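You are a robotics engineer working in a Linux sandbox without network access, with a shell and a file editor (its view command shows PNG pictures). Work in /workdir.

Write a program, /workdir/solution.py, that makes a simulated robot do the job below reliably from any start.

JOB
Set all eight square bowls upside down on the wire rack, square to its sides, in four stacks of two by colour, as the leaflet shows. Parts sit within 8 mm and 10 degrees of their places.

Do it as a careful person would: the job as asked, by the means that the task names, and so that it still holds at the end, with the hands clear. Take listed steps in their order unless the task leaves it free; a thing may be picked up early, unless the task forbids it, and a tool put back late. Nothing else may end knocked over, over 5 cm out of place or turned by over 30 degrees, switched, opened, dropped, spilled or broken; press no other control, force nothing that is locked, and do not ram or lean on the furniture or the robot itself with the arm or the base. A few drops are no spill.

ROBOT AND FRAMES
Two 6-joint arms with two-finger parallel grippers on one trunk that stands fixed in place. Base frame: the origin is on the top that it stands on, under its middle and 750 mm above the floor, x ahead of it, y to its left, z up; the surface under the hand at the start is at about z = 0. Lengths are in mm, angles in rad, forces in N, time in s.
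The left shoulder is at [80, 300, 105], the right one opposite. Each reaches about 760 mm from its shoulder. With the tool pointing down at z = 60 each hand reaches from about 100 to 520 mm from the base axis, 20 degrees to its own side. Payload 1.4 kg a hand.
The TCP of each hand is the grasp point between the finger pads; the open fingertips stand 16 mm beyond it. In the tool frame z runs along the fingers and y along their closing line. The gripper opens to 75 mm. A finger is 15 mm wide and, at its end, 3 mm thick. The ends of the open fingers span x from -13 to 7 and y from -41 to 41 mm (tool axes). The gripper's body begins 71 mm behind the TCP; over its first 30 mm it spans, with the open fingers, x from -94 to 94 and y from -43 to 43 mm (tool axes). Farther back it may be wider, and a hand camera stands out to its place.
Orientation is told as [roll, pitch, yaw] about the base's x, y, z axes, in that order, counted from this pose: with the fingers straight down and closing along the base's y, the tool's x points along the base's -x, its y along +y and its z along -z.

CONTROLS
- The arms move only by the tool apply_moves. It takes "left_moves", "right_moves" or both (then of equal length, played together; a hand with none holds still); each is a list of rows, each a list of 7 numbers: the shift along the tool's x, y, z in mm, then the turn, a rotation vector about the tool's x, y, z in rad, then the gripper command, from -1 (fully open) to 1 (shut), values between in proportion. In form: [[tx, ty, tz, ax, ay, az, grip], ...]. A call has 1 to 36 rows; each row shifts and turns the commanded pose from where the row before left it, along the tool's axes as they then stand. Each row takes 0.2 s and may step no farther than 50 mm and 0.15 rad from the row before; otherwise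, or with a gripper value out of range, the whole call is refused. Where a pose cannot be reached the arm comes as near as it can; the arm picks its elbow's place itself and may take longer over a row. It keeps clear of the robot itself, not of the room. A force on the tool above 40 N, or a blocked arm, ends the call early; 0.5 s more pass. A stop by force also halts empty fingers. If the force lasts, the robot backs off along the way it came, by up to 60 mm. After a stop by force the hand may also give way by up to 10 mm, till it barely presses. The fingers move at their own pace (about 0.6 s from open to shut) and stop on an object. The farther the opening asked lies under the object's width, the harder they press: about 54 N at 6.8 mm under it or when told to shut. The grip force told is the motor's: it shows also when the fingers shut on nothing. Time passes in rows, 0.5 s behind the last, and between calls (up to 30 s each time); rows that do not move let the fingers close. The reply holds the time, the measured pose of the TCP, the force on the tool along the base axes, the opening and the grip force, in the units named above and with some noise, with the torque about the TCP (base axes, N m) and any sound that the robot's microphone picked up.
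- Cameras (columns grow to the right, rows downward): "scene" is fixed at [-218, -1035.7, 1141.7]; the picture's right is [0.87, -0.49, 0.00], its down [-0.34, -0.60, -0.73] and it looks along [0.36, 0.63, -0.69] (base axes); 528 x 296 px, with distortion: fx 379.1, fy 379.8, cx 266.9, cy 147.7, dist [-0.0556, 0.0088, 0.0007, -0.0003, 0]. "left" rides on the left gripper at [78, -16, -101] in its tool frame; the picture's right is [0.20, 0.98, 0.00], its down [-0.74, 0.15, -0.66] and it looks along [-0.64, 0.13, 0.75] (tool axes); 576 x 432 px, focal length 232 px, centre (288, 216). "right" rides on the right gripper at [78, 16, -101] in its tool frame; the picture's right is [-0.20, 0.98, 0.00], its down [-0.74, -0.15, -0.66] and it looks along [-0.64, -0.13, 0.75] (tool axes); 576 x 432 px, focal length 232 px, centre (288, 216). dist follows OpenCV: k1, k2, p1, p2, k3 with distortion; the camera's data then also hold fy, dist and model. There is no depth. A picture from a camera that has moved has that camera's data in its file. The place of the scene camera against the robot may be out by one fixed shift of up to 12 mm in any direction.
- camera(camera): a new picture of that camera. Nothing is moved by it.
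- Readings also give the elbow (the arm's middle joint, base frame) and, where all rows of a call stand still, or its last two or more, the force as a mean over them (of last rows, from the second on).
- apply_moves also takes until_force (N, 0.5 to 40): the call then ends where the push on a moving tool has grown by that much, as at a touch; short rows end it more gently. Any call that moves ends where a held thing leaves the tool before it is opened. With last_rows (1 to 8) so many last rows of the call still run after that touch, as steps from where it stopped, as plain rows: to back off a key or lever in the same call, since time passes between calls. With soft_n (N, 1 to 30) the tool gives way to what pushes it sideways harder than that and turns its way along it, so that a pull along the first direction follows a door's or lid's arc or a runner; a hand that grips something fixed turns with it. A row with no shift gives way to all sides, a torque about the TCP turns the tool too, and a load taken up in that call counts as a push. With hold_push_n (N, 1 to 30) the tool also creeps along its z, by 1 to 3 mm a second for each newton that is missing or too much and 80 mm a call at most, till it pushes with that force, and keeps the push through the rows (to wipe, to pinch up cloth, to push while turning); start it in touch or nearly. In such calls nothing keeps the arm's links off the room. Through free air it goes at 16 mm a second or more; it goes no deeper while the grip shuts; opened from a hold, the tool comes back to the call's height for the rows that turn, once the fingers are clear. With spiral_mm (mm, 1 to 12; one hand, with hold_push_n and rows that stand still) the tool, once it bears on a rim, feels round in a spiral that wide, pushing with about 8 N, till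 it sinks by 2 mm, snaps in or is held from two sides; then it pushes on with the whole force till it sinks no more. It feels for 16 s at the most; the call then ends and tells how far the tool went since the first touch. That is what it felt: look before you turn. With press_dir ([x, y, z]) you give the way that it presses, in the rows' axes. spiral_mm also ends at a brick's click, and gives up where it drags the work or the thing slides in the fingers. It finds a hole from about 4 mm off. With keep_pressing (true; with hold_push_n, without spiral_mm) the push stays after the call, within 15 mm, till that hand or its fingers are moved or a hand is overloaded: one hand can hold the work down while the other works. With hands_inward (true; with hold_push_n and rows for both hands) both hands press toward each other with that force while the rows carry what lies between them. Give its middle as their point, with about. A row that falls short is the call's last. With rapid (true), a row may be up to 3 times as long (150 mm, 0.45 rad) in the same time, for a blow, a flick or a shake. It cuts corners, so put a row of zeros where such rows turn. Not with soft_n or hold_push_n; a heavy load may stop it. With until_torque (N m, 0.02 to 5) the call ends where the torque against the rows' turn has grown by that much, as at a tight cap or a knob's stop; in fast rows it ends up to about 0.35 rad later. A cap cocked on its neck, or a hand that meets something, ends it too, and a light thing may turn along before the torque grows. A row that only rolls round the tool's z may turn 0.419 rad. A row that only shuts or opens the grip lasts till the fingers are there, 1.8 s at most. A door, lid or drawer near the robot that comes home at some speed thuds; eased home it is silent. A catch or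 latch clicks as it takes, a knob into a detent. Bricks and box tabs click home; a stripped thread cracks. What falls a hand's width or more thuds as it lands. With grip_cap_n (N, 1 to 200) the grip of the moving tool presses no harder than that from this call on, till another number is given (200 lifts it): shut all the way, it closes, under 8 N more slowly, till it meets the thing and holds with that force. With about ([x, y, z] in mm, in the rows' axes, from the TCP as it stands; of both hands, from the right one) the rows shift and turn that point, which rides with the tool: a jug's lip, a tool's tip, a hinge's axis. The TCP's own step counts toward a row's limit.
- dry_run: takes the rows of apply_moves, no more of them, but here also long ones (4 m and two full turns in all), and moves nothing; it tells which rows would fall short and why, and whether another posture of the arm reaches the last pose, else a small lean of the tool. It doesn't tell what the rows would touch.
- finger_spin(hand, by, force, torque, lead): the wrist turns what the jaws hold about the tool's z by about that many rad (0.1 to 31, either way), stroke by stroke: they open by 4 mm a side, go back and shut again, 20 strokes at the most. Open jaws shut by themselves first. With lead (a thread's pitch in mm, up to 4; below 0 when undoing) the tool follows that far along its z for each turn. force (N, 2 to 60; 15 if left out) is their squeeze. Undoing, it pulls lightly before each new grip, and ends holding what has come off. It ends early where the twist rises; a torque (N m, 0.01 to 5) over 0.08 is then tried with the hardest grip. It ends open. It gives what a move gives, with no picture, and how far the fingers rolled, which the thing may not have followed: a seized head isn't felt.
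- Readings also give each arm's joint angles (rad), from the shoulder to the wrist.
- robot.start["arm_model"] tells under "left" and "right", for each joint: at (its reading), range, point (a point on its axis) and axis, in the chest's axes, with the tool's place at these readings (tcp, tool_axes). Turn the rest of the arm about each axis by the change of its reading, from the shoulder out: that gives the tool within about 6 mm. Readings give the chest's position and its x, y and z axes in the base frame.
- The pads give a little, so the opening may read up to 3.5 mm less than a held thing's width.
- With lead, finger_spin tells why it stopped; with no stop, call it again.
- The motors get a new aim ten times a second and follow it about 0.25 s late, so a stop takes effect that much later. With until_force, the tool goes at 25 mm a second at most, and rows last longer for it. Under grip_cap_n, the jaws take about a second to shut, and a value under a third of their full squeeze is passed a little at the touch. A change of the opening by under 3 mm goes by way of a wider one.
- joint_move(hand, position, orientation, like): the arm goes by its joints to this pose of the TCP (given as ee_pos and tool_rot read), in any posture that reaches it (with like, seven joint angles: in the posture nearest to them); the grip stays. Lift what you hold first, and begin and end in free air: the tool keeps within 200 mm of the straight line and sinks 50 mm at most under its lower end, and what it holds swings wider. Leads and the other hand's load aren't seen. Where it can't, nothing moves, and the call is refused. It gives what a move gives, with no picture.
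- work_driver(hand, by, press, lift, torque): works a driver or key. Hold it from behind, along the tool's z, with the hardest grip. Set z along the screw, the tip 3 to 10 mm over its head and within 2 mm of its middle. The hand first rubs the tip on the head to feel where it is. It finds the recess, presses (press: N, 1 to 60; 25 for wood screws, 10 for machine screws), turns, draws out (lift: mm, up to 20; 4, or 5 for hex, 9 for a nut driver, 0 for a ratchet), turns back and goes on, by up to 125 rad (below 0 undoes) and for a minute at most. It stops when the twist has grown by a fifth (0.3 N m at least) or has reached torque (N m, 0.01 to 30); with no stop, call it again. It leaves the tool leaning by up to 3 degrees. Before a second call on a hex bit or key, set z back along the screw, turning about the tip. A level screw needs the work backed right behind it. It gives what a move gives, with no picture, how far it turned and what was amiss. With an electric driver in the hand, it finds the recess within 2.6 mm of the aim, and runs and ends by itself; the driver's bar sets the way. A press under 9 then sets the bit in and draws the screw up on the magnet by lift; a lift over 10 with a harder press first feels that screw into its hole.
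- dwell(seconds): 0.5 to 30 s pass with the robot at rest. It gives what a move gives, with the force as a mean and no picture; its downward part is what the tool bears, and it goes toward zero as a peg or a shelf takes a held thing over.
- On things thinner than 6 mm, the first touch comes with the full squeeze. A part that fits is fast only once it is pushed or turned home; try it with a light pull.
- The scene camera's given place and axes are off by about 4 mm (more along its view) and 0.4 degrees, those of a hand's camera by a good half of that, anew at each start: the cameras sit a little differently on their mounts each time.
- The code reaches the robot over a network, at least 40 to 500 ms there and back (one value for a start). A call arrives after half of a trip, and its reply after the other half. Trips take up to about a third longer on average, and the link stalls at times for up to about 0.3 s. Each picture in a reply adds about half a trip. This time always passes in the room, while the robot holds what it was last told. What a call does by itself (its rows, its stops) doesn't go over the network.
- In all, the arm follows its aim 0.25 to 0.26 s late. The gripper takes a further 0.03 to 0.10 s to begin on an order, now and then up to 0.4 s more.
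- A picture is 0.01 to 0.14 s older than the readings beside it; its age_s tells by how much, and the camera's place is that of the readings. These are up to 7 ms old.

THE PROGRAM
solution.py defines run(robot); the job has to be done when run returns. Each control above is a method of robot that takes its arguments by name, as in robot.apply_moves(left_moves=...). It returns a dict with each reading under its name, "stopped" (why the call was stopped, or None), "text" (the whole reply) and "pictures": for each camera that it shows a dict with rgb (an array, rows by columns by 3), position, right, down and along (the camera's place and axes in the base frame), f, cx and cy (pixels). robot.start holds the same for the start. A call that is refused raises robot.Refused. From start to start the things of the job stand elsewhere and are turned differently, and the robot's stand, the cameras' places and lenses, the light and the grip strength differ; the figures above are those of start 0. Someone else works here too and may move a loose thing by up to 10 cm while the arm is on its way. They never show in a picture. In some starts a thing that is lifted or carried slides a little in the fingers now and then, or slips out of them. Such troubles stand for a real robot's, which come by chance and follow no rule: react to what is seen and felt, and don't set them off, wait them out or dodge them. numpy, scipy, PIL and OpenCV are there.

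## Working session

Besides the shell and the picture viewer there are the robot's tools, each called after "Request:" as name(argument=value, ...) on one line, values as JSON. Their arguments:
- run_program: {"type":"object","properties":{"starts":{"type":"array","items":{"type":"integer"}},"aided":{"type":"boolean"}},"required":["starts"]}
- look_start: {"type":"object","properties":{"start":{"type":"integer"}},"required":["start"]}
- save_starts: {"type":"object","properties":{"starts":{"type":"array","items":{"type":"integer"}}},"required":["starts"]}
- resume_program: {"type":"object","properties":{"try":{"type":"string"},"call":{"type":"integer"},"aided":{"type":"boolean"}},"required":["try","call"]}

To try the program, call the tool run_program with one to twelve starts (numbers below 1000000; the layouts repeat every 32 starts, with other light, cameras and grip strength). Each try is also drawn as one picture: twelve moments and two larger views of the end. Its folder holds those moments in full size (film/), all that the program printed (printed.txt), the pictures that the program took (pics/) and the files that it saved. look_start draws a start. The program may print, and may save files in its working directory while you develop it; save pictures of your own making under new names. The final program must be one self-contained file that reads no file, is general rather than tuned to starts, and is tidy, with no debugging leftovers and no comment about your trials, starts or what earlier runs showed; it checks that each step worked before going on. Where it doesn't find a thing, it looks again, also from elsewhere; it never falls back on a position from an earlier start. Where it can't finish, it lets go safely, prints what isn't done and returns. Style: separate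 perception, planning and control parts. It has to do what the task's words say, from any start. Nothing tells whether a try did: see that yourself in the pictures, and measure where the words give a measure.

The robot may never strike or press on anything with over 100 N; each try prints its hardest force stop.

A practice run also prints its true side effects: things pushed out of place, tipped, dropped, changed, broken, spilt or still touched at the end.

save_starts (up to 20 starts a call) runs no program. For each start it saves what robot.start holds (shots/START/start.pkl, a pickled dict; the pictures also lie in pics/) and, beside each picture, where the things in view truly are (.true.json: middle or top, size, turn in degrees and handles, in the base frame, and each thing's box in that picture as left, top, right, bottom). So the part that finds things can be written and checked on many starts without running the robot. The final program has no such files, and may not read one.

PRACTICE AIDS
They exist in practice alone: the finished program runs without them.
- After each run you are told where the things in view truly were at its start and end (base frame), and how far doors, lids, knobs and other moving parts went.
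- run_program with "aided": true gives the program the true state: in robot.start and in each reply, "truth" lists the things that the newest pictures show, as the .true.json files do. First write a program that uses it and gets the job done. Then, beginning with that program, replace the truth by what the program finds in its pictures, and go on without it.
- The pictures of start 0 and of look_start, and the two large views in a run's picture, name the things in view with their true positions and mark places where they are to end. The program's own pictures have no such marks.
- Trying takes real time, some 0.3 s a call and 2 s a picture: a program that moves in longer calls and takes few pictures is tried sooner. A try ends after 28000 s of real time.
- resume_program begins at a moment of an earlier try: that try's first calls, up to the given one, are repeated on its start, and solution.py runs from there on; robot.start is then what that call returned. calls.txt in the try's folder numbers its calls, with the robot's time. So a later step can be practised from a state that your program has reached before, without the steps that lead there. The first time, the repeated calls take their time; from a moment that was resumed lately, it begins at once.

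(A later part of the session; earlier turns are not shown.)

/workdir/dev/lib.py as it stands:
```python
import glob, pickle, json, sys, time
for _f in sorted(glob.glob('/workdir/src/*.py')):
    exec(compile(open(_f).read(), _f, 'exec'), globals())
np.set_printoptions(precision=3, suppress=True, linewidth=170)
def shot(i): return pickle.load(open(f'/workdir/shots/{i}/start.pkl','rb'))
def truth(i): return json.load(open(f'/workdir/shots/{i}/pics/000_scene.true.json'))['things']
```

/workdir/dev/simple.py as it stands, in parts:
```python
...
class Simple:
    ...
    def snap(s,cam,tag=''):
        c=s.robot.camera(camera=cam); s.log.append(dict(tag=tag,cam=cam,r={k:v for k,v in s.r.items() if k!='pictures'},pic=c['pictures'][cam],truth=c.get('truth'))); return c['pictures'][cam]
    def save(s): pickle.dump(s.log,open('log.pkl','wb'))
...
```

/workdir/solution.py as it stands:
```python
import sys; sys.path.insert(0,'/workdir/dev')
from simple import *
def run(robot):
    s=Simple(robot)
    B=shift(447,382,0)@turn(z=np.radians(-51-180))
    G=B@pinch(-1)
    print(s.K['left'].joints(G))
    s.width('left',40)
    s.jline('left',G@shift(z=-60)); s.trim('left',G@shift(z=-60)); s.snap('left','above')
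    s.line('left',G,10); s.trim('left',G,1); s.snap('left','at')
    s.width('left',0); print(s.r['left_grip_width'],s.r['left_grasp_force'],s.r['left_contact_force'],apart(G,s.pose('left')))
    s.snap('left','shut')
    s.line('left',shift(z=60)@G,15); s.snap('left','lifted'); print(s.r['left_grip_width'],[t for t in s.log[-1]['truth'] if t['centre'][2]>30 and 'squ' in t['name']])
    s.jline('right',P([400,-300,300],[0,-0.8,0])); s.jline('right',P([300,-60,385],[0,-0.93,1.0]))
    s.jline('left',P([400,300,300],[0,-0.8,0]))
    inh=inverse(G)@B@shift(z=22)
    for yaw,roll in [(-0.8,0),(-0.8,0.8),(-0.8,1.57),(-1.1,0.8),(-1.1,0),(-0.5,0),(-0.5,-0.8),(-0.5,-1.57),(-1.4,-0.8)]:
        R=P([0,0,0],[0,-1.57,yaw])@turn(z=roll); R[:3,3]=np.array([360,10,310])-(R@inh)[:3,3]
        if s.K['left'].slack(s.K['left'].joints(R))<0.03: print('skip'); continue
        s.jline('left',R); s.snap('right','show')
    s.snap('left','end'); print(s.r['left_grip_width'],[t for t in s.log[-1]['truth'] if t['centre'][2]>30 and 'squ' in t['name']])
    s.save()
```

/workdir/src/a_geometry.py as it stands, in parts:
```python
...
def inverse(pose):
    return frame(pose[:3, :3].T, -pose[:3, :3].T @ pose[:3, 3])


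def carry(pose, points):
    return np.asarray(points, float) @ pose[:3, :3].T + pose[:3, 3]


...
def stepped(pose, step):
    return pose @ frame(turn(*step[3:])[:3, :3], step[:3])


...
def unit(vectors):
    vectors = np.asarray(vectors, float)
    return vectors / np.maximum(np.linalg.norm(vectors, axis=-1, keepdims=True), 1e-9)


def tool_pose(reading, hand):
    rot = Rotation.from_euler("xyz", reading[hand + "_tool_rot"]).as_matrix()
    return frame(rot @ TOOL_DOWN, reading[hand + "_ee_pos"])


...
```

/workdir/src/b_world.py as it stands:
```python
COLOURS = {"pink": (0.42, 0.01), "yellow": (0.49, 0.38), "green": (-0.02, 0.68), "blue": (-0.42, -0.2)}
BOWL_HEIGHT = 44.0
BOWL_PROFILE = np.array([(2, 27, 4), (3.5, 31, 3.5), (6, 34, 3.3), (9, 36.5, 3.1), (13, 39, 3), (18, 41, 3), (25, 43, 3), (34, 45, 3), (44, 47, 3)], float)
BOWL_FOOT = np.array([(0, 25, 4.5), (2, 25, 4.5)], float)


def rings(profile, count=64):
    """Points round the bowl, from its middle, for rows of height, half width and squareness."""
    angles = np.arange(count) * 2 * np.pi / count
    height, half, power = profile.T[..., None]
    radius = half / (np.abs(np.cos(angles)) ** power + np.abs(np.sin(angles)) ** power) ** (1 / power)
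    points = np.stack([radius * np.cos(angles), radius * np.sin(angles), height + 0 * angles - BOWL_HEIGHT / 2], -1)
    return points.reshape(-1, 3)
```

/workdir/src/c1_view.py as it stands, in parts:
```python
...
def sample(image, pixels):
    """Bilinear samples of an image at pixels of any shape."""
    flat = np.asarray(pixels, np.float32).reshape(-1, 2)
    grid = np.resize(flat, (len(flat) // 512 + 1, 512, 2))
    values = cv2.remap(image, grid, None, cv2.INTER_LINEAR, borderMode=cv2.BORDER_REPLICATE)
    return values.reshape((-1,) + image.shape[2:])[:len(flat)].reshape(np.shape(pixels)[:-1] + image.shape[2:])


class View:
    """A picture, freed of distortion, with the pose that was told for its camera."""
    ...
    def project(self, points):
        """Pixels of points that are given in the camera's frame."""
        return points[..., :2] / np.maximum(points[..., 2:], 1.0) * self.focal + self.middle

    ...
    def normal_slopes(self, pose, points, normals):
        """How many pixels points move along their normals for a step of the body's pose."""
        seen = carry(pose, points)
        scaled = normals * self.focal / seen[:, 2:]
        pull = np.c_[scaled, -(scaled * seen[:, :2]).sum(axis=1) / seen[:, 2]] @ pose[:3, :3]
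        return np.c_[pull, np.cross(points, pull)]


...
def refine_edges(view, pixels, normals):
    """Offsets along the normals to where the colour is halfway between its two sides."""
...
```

View /tmp/a.png

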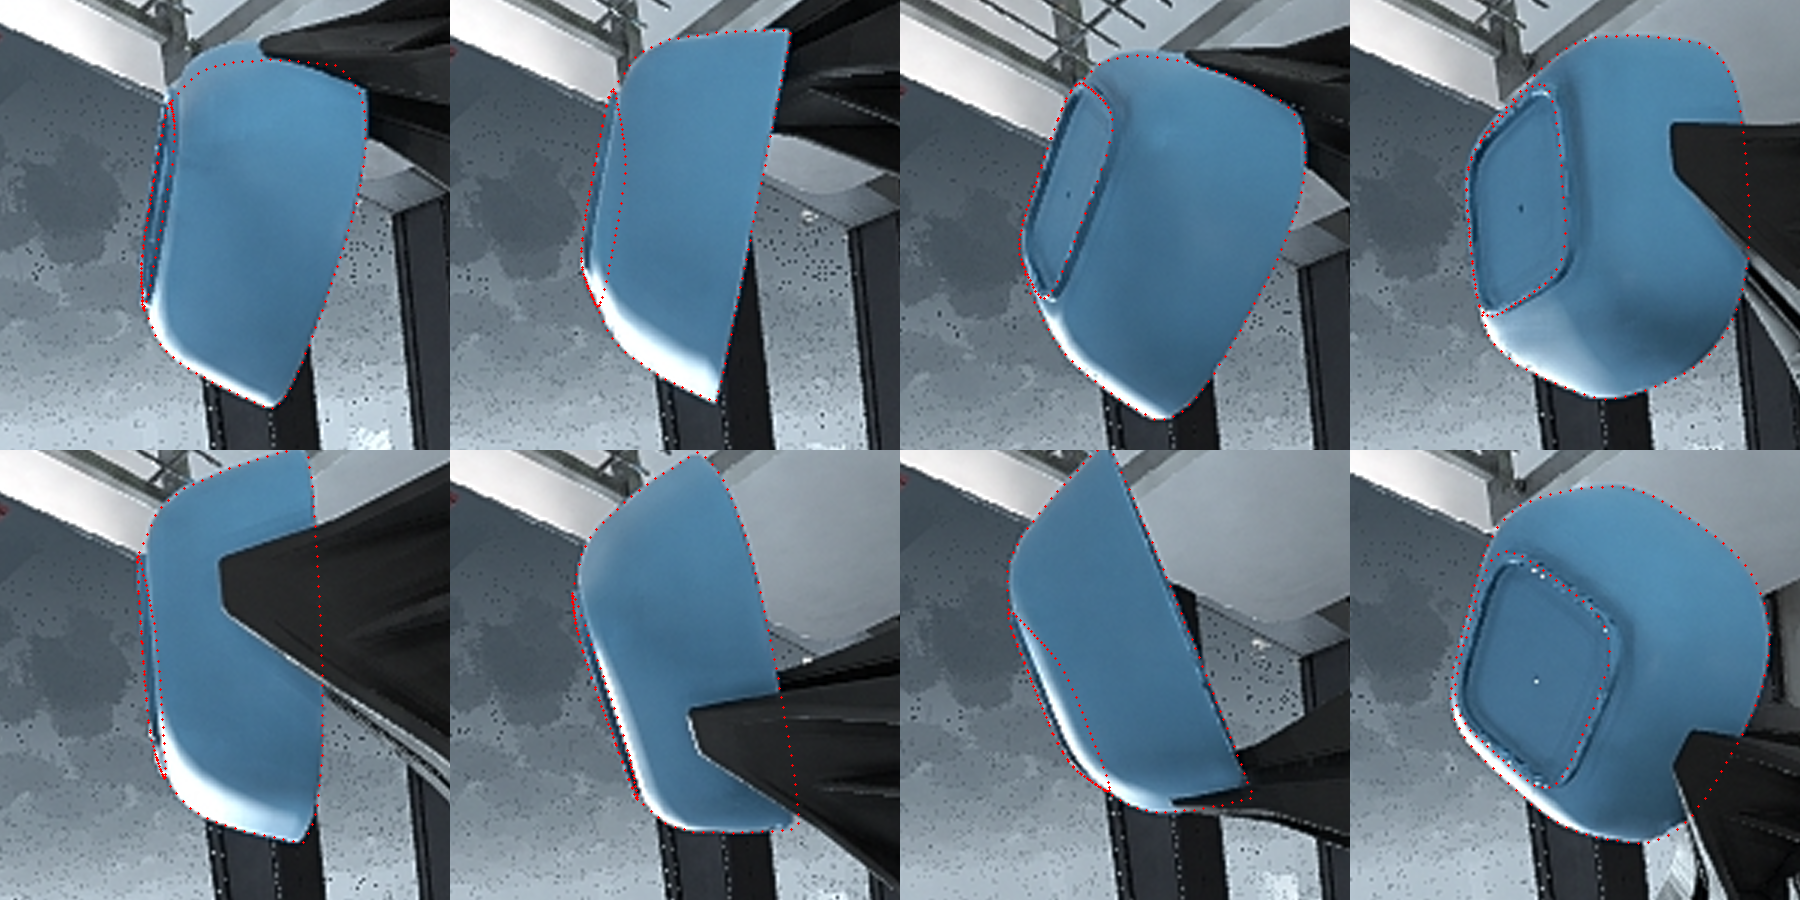

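```bash
cd /workdir; python3 - <<'EOF'
import re
s=open('src/b_world.py').read()
s=re.sub(r"BOWL_PROFILE = .*\n","BOWL_PROFILE = np.array([(2, 26.5, 4.8), (3.5, 29.5, 4.55), (6, 32.8, 4.25), (9, 35.4, 3.9), (13, 38.0, 3.6),\n                         (18, 40.3, 3.25), (25, 42.8, 3.05), (34, 45.1, 2.97), (44, 47.0, 2.95)])\n",s)
s=s.replace("[(0, 25, 4.5), (2, 25, 4.5)]","[(0, 25, 5.5), (2, 25, 5.5)]")
open('src/b_world.py','w').write(s)
EOF
cat > /tmp/t.py <<'EOF'
import sys; sys.path.insert(0,'/workdir/dev')
from simple import *
from scipy.optimize import least_squares
D=[]
for i in range(32):
    s=shot(i)
    for h in HANDS: D.append(dict(v=View(s['pictures'][h]),r=s,h=h,g=(i,h)))
for r,c in pickle.load(open('runs/008_start0/log.pkl','rb'))[8:]:
    if 'left' in c['pictures']: D.append(dict(v=View(c['pictures']['left']),r=r,h='left',g=(0,'left')))
for l in pickle.load(open('runs/009_start0/log.pkl','rb'))[:2]: D.append(dict(v=View(l['pic']),r=l['r'],h='left',g=(0,'left')))
for r,c in pickle.load(open('runs/005_start0/log.pkl','rb'))[:11:3]: D.append(dict(v=View(c['pictures']['right']),r=r,h='right',g=('p',len(D))))
ZK=np.array([16,8,-2,-15,-30,-45])
th=np.array([-5,-43,6,11,16, 2,3.5,5.5,9,14,19.])
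def edges(th,w):
    out=[];tan=[]
    for sg in (1,-1):
        tip=th[4]
        def a(z): return np.c_[th[0]+(th[1]-th[0])*(tip-z)/46,sg*w/2+0*z,z]
        def b(z): return np.c_[th[2]+(th[3]-th[2])*(tip-z)/61,sg*(w/2+np.interp(-z,-ZK,th[5:])),z]
        za=np.linspace(12,-28,24); zb=np.linspace(12,-44,30); xs=np.linspace(th[0]+2,th[2]-2,4)
        c=np.c_[xs,sg*w/2+0*xs,tip+0*xs]
        out+=[a(za),b(zb),c]; tan+=[a(za-1),b(zb-1),c+[1,0,0]]
    return np.vstack(out),np.vstack(tan)
def proj(d,X,th):
    p,t=edges(th,d['w']); px=d['v'].project(carry(X,p)); e=unit(d['v'].project(carry(X,t))-px); return p,px,np.c_[e[:,1],-e[:,0]]
def resp(v,px,nr,offs):
    sp=px[:,None]+offs[:,None]*nr[:,None]
    g=np.log(v.soft+25); return np.linalg.norm(sample(g,sp+nr[:,None])-sample(g,sp-nr[:,None]),axis=-1)
G={}
for d in D:
    d['w']=d['r'][d['h']+'_grip_width']; d['X0']=inverse(d['v'].pose)@tool_pose(d['r'],d['h'])
    if d['g'] not in G:
        best=None
        p,px,nr=proj(d,d['X0'],th); g=np.log(d['v'].soft+25)
        for dx in range(-16,17,2):
            for dy in range(-16,17,2):
                q=px+[dx,dy]; sc=np.minimum(np.linalg.norm(sample(g,q+2*nr)-sample(g,q-2*nr),axis=-1),1.5).mean()
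                if best is None or sc>best[0]: best=(sc,dx,dy)
        G[d['g']]=np.r_[d['X0'][:3,:3].T@np.array([best[1],best[2],0])*0.55,0,0,0]
sig=np.array([3,3,3,.02,.02,.02])
for it,reach in enumerate([7,6,5,4,3,3,2,2,2,2,2,2]):
    A=np.zeros((len(th),len(th))); bb=np.zeros(len(th)); blocks={}; allr=[]
    for d in D:
        v=d['v']; X=stepped(d['X0'],G[d['g']]); p,px,nr=proj(d,X,th); offs=np.arange(-reach,reach+.1,.5); R=resp(v,px,nr,offs)
        k=R.argmax(1); e=px+offs[k][:,None]*nr; e=e+np.clip(refine_edges(v,e,nr),-1,1)[:,None]*nr; gap=((e-px)*nr).sum(1); sc=max(.5,reach/3)
        w=(R.max(1)>0.25)/(1+(gap/sc)**2)**2/0.25; J=v.normal_slopes(X,p,nr); d['q']=np.mean((np.abs(gap)<1)&(R.max(1)>.25)); allr.append(gap)
        Jt=np.stack([((proj(d,X,th+0.1*np.eye(len(th))[j])[1]-px)*nr).sum(1)/0.1 for j in range(len(th))],1)
        B=blocks.setdefault(d['g'],[np.diag(1/sig**2),-G[d['g']]/sig**2,np.zeros((6,len(th)))])
        B[0]=B[0]+J.T@(J*w[:,None]); B[1]=B[1]+J.T@(w*gap); B[2]=B[2]+J.T@(Jt*w[:,None]); A+=Jt.T@(Jt*w[:,None]); bb+=Jt.T@(w*gap)
    for B in blocks.values(): Hi=np.linalg.inv(B[0]); A-=B[2].T@Hi@B[2]; bb-=B[2].T@Hi@B[1]
    dt=np.linalg.solve(A+np.eye(len(th))*0.5,bb); th=th+dt
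    for g,B in blocks.items(): G[g]=G[g]+np.linalg.solve(B[0],B[1]-B[2]@dt)
print(th,np.median(np.abs(allr)))
S=np.array([G[(i,h)] for i in range(32) for h in HANDS])*[1,1,1,57,57,57]
print('mean',S[::2].mean(0),S[1::2].mean(0),'\nstd',S.std(0),'\nmax',np.abs(S).max(0)); print(np.corrcoef(S.T))
print(np.round(sorted(d['q'] for d in D)[:12],2)); print(S[:6])
for g in G:
    if g[0]=='p': print(G[g]*[1,1,1,57,57,57])
ims=[]
for d in [D[1],D[64],D[67]]+sorted(D,key=lambda d:d['q'])[:3]:
    im=cv2.resize((255*(d['v'].rgb[140:370,150:490,::-1]/255)**.6).astype('u1'),None,fx=1.7,fy=1.7)
    for p in proj(d,stepped(d['X0'],G[d['g']]),th)[1]: cv2.circle(im,tuple(np.round((p-[150,140]+.5)*1.7-.5).astype(int)),1,(0,0,255),-1)
    ims.append(im)
cv2.imwrite('/tmp/a.png',np.vstack([np.hstack(ims[:3]),np.hstack(ims[3:])]))
EOF
python3 /tmp/t.py
```

```text
[ -7.464 -39.239   6.037  10.908  15.124   2.204   3.086   4.226   5.677  10.524  15.491] 0.11523282527922478
mean [-0.182 -0.041 -0.331 -0.721 -0.05  -0.156] [ 0.393 -0.157 -0.15   0.835 -0.004  0.233] 
std [1.934 1.487 2.184 0.801 0.286 0.319] 
max [4.866 3.804 6.195 1.325 1.459 0.741]
[[ 1.    -0.155 -0.576  0.154  0.493  0.155]
 [-0.155  1.     0.184 -0.083  0.101 -0.042]
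 [-0.576  0.184  1.     0.059  0.003  0.021]
 [ 0.154 -0.083  0.059  1.     0.141  0.683]
 [ 0.493  0.101  0.003  0.141  1.     0.044]
 [ 0.155 -0.042  0.021  0.683  0.044  1.   ]]
[0.11 0.28 0.3  0.58 0.72 0.78 0.79 0.8  0.81 0.85 0.9  0.92]
[[-1.562  0.113 -0.921 -0.774 -1.459  0.615]
 [-1.367 -1.766 -0.464  0.933 -0.34   0.421]
 [-3.29   1.751  1.888 -0.886 -0.282 -0.139]
 [ 2.623 -2.27   0.215  1.325  0.227  0.517]
 [ 0.503  0.563 -3.341 -0.721 -0.079 -0.292]
 [ 1.585  1.639  0.314  0.924  0.094  0.363]]
[-1.585 -2.259  0.059  0.762 -0.272 -0.106]
[-1.975 -2.108 -0.045  1.019 -0.257  0.363]
[-1.622 -2.412  0.313  0.828 -0.285 -0.15 ]
[-1.76  -2.085  0.264  1.077 -0.225  0.745]
```

View /tmp/a.png

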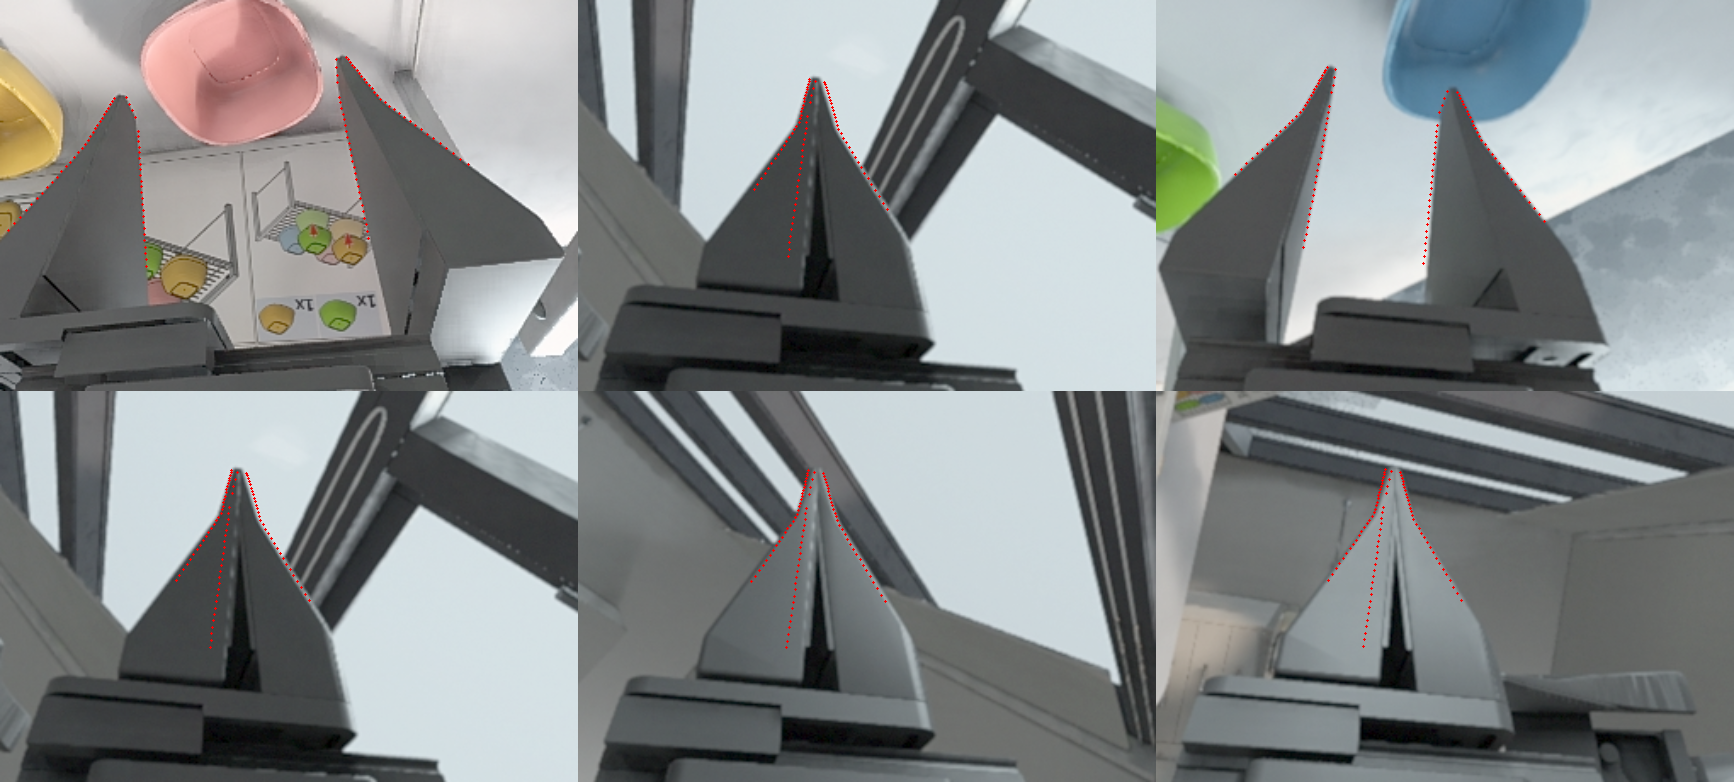

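```bash
cd /workdir; python3 - <<'EOF'
s=open('/tmp/t.py').read()
s=s.replace("14,19.])","14,19.,3.])").replace("sg*w/2+0*z,z]","sg*(w/2+th[11]*(tip-z)/61),z]").replace("th[5:]","th[5:11]")
s=s.replace("w=(R.max(1)>0.25)/","w=((d['w']>30)|np.tile(np.r_[np.zeros(24),np.ones(34)]>0,2))*(R.max(1)>0.25)/").replace("[3,3,3,.02,.02,.02]","[2.5,2.5,2.5,.006,.006,.006]").replace("[7,6,5,4,3,3,2,2,2,2,2,2]","[7,6,5,4,3,3,3,3,3,3,3,2,2,2,2,2,2,2,2]")
s=s.replace("[D[1],D[64],D[67]]+sorted(D,key=lambda d:d['q'])[:3]","[D[64],D[67]]+sorted(D[:64],key=lambda d:d['q'])[:1]").replace("np.vstack([np.hstack(ims[:3]),np.hstack(ims[3:])])","np.hstack(ims)").replace("; print(np.corrcoef(S.T))","")
open('dev/fit_finger.py','w').write(s)
EOF
python3 dev/fit_finger.py
```

```text
[ -7.106 -44.938   5.848   6.857  12.71    1.901   3.358   4.983   7.21   13.239  19.263   1.783] 0.11206400394442241
mean [-0.119  0.118  1.665 -0.087  0.003 -0.028] [ 0.337 -0.463  2.12   0.142  0.002  0.04 ] 
std [2.059 1.462 2.258 0.165 0.125 0.128] 
max [5.134 3.644 8.508 0.399 0.287 0.475]
[0.25 0.31 0.37 0.74 0.79 0.86 0.87 0.89 0.91 0.93 0.94 0.95]
[[-1.68   0.257  0.283  0.078 -0.283  0.475]
 [-1.393 -2.127  1.718  0.168 -0.27   0.13 ]
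 [-3.404  2.045  4.197 -0.205 -0.118 -0.02 ]
 [ 2.697 -2.726  2.351  0.399  0.056  0.053]
 [ 0.433  0.868 -1.062 -0.029 -0.037 -0.116]
 [ 1.587  1.296  2.528  0.224  0.024  0.031]]
[-1.716 -2.49   2.361  0.11  -0.186 -0.063]
[-2.034 -2.487  2.211  0.239 -0.214  0.06 ]
[-1.675 -2.657  2.421  0.196 -0.134 -0.099]
[-1.69  -2.56   2.252  0.272 -0.15   0.163]
```

View /tmp/a.png

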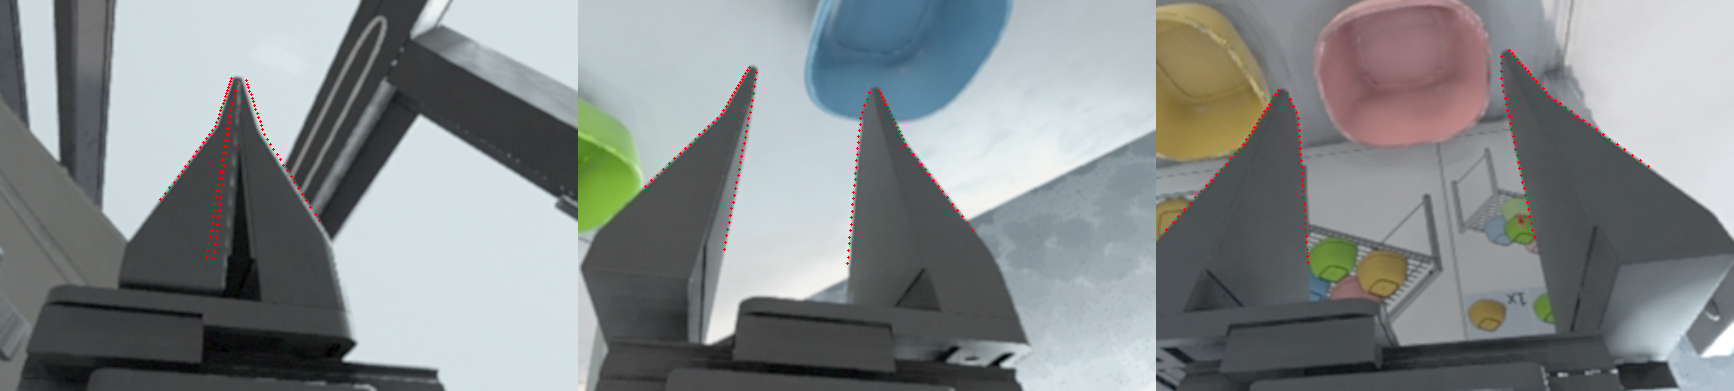

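```bash
cd /workdir && ls . src dev runs && cat solution.py
```

```text
.:
dev
pics
runs
shots
solution.py
src
start0

dev:
__pycache__
fit_finger.py
kin.py
last.sh
lib.py
mont.py
simple.py

runs:
003_start8
004_start0
005_start0
006_start0
007_start0
008_start0
009_start0

src:
a_geometry.py
b_world.py
c1_view.py
d_kinematics.py
import sys; sys.path.insert(0,'/workdir/dev')
from simple import *
def run(robot):
    s=Simple(robot)
    B=shift(447,382,0)@turn(z=np.radians(-51-180))
    G=B@pinch(-1)
    print(s.K['left'].joints(G))
    s.width('left',40)
    s.jline('left',G@shift(z=-60)); s.trim('left',G@shift(z=-60)); s.snap('left','above')
    s.line('left',G,10); s.trim('left',G,1); s.snap('left','at')
    s.width('left',0); print(s.r['left_grip_width'],s.r['left_grasp_force'],s.r['left_contact_force'],apart(G,s.pose('left')))
    s.snap('left','shut')
    s.line('left',shift(z=60)@G,15); s.snap('left','lifted'); print(s.r['left_grip_width'],[t for t in s.log[-1]['truth'] if t['centre'][2]>30 and 'squ' in t['name']])
    s.jline('right',P([400,-300,300],[0,-0.8,0])); s.jline('right',P([300,-60,385],[0,-0.93,1.0]))
    s.jline('left',P([400,300,300],[0,-0.8,0]))
    inh=inverse(G)@B@shift(z=22)
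    for yaw,roll in [(-0.8,0),(-0.8,0.8),(-0.8,1.57),(-1.1,0.8),(-1.1,0),(-0.5,0),(-0.5,-0.8),(-0.5,-1.57),(-1.4,-0.8)]:
        R=P([0,0,0],[0,-1.57,yaw])@turn(z=roll); R[:3,3]=np.array([360,10,310])-(R@inh)[:3,3]
        if s.K['left'].slack(s.K['left'].joints(R))<0.03: print('skip'); continue
        s.jline('left',R); s.snap('right','show')
    s.snap('left','end'); print(s.r['left_grip_width'],[t for t in s.log[-1]['truth'] if t['centre'][2]>30 and 'squ' in t['name']])
    s.save()
```

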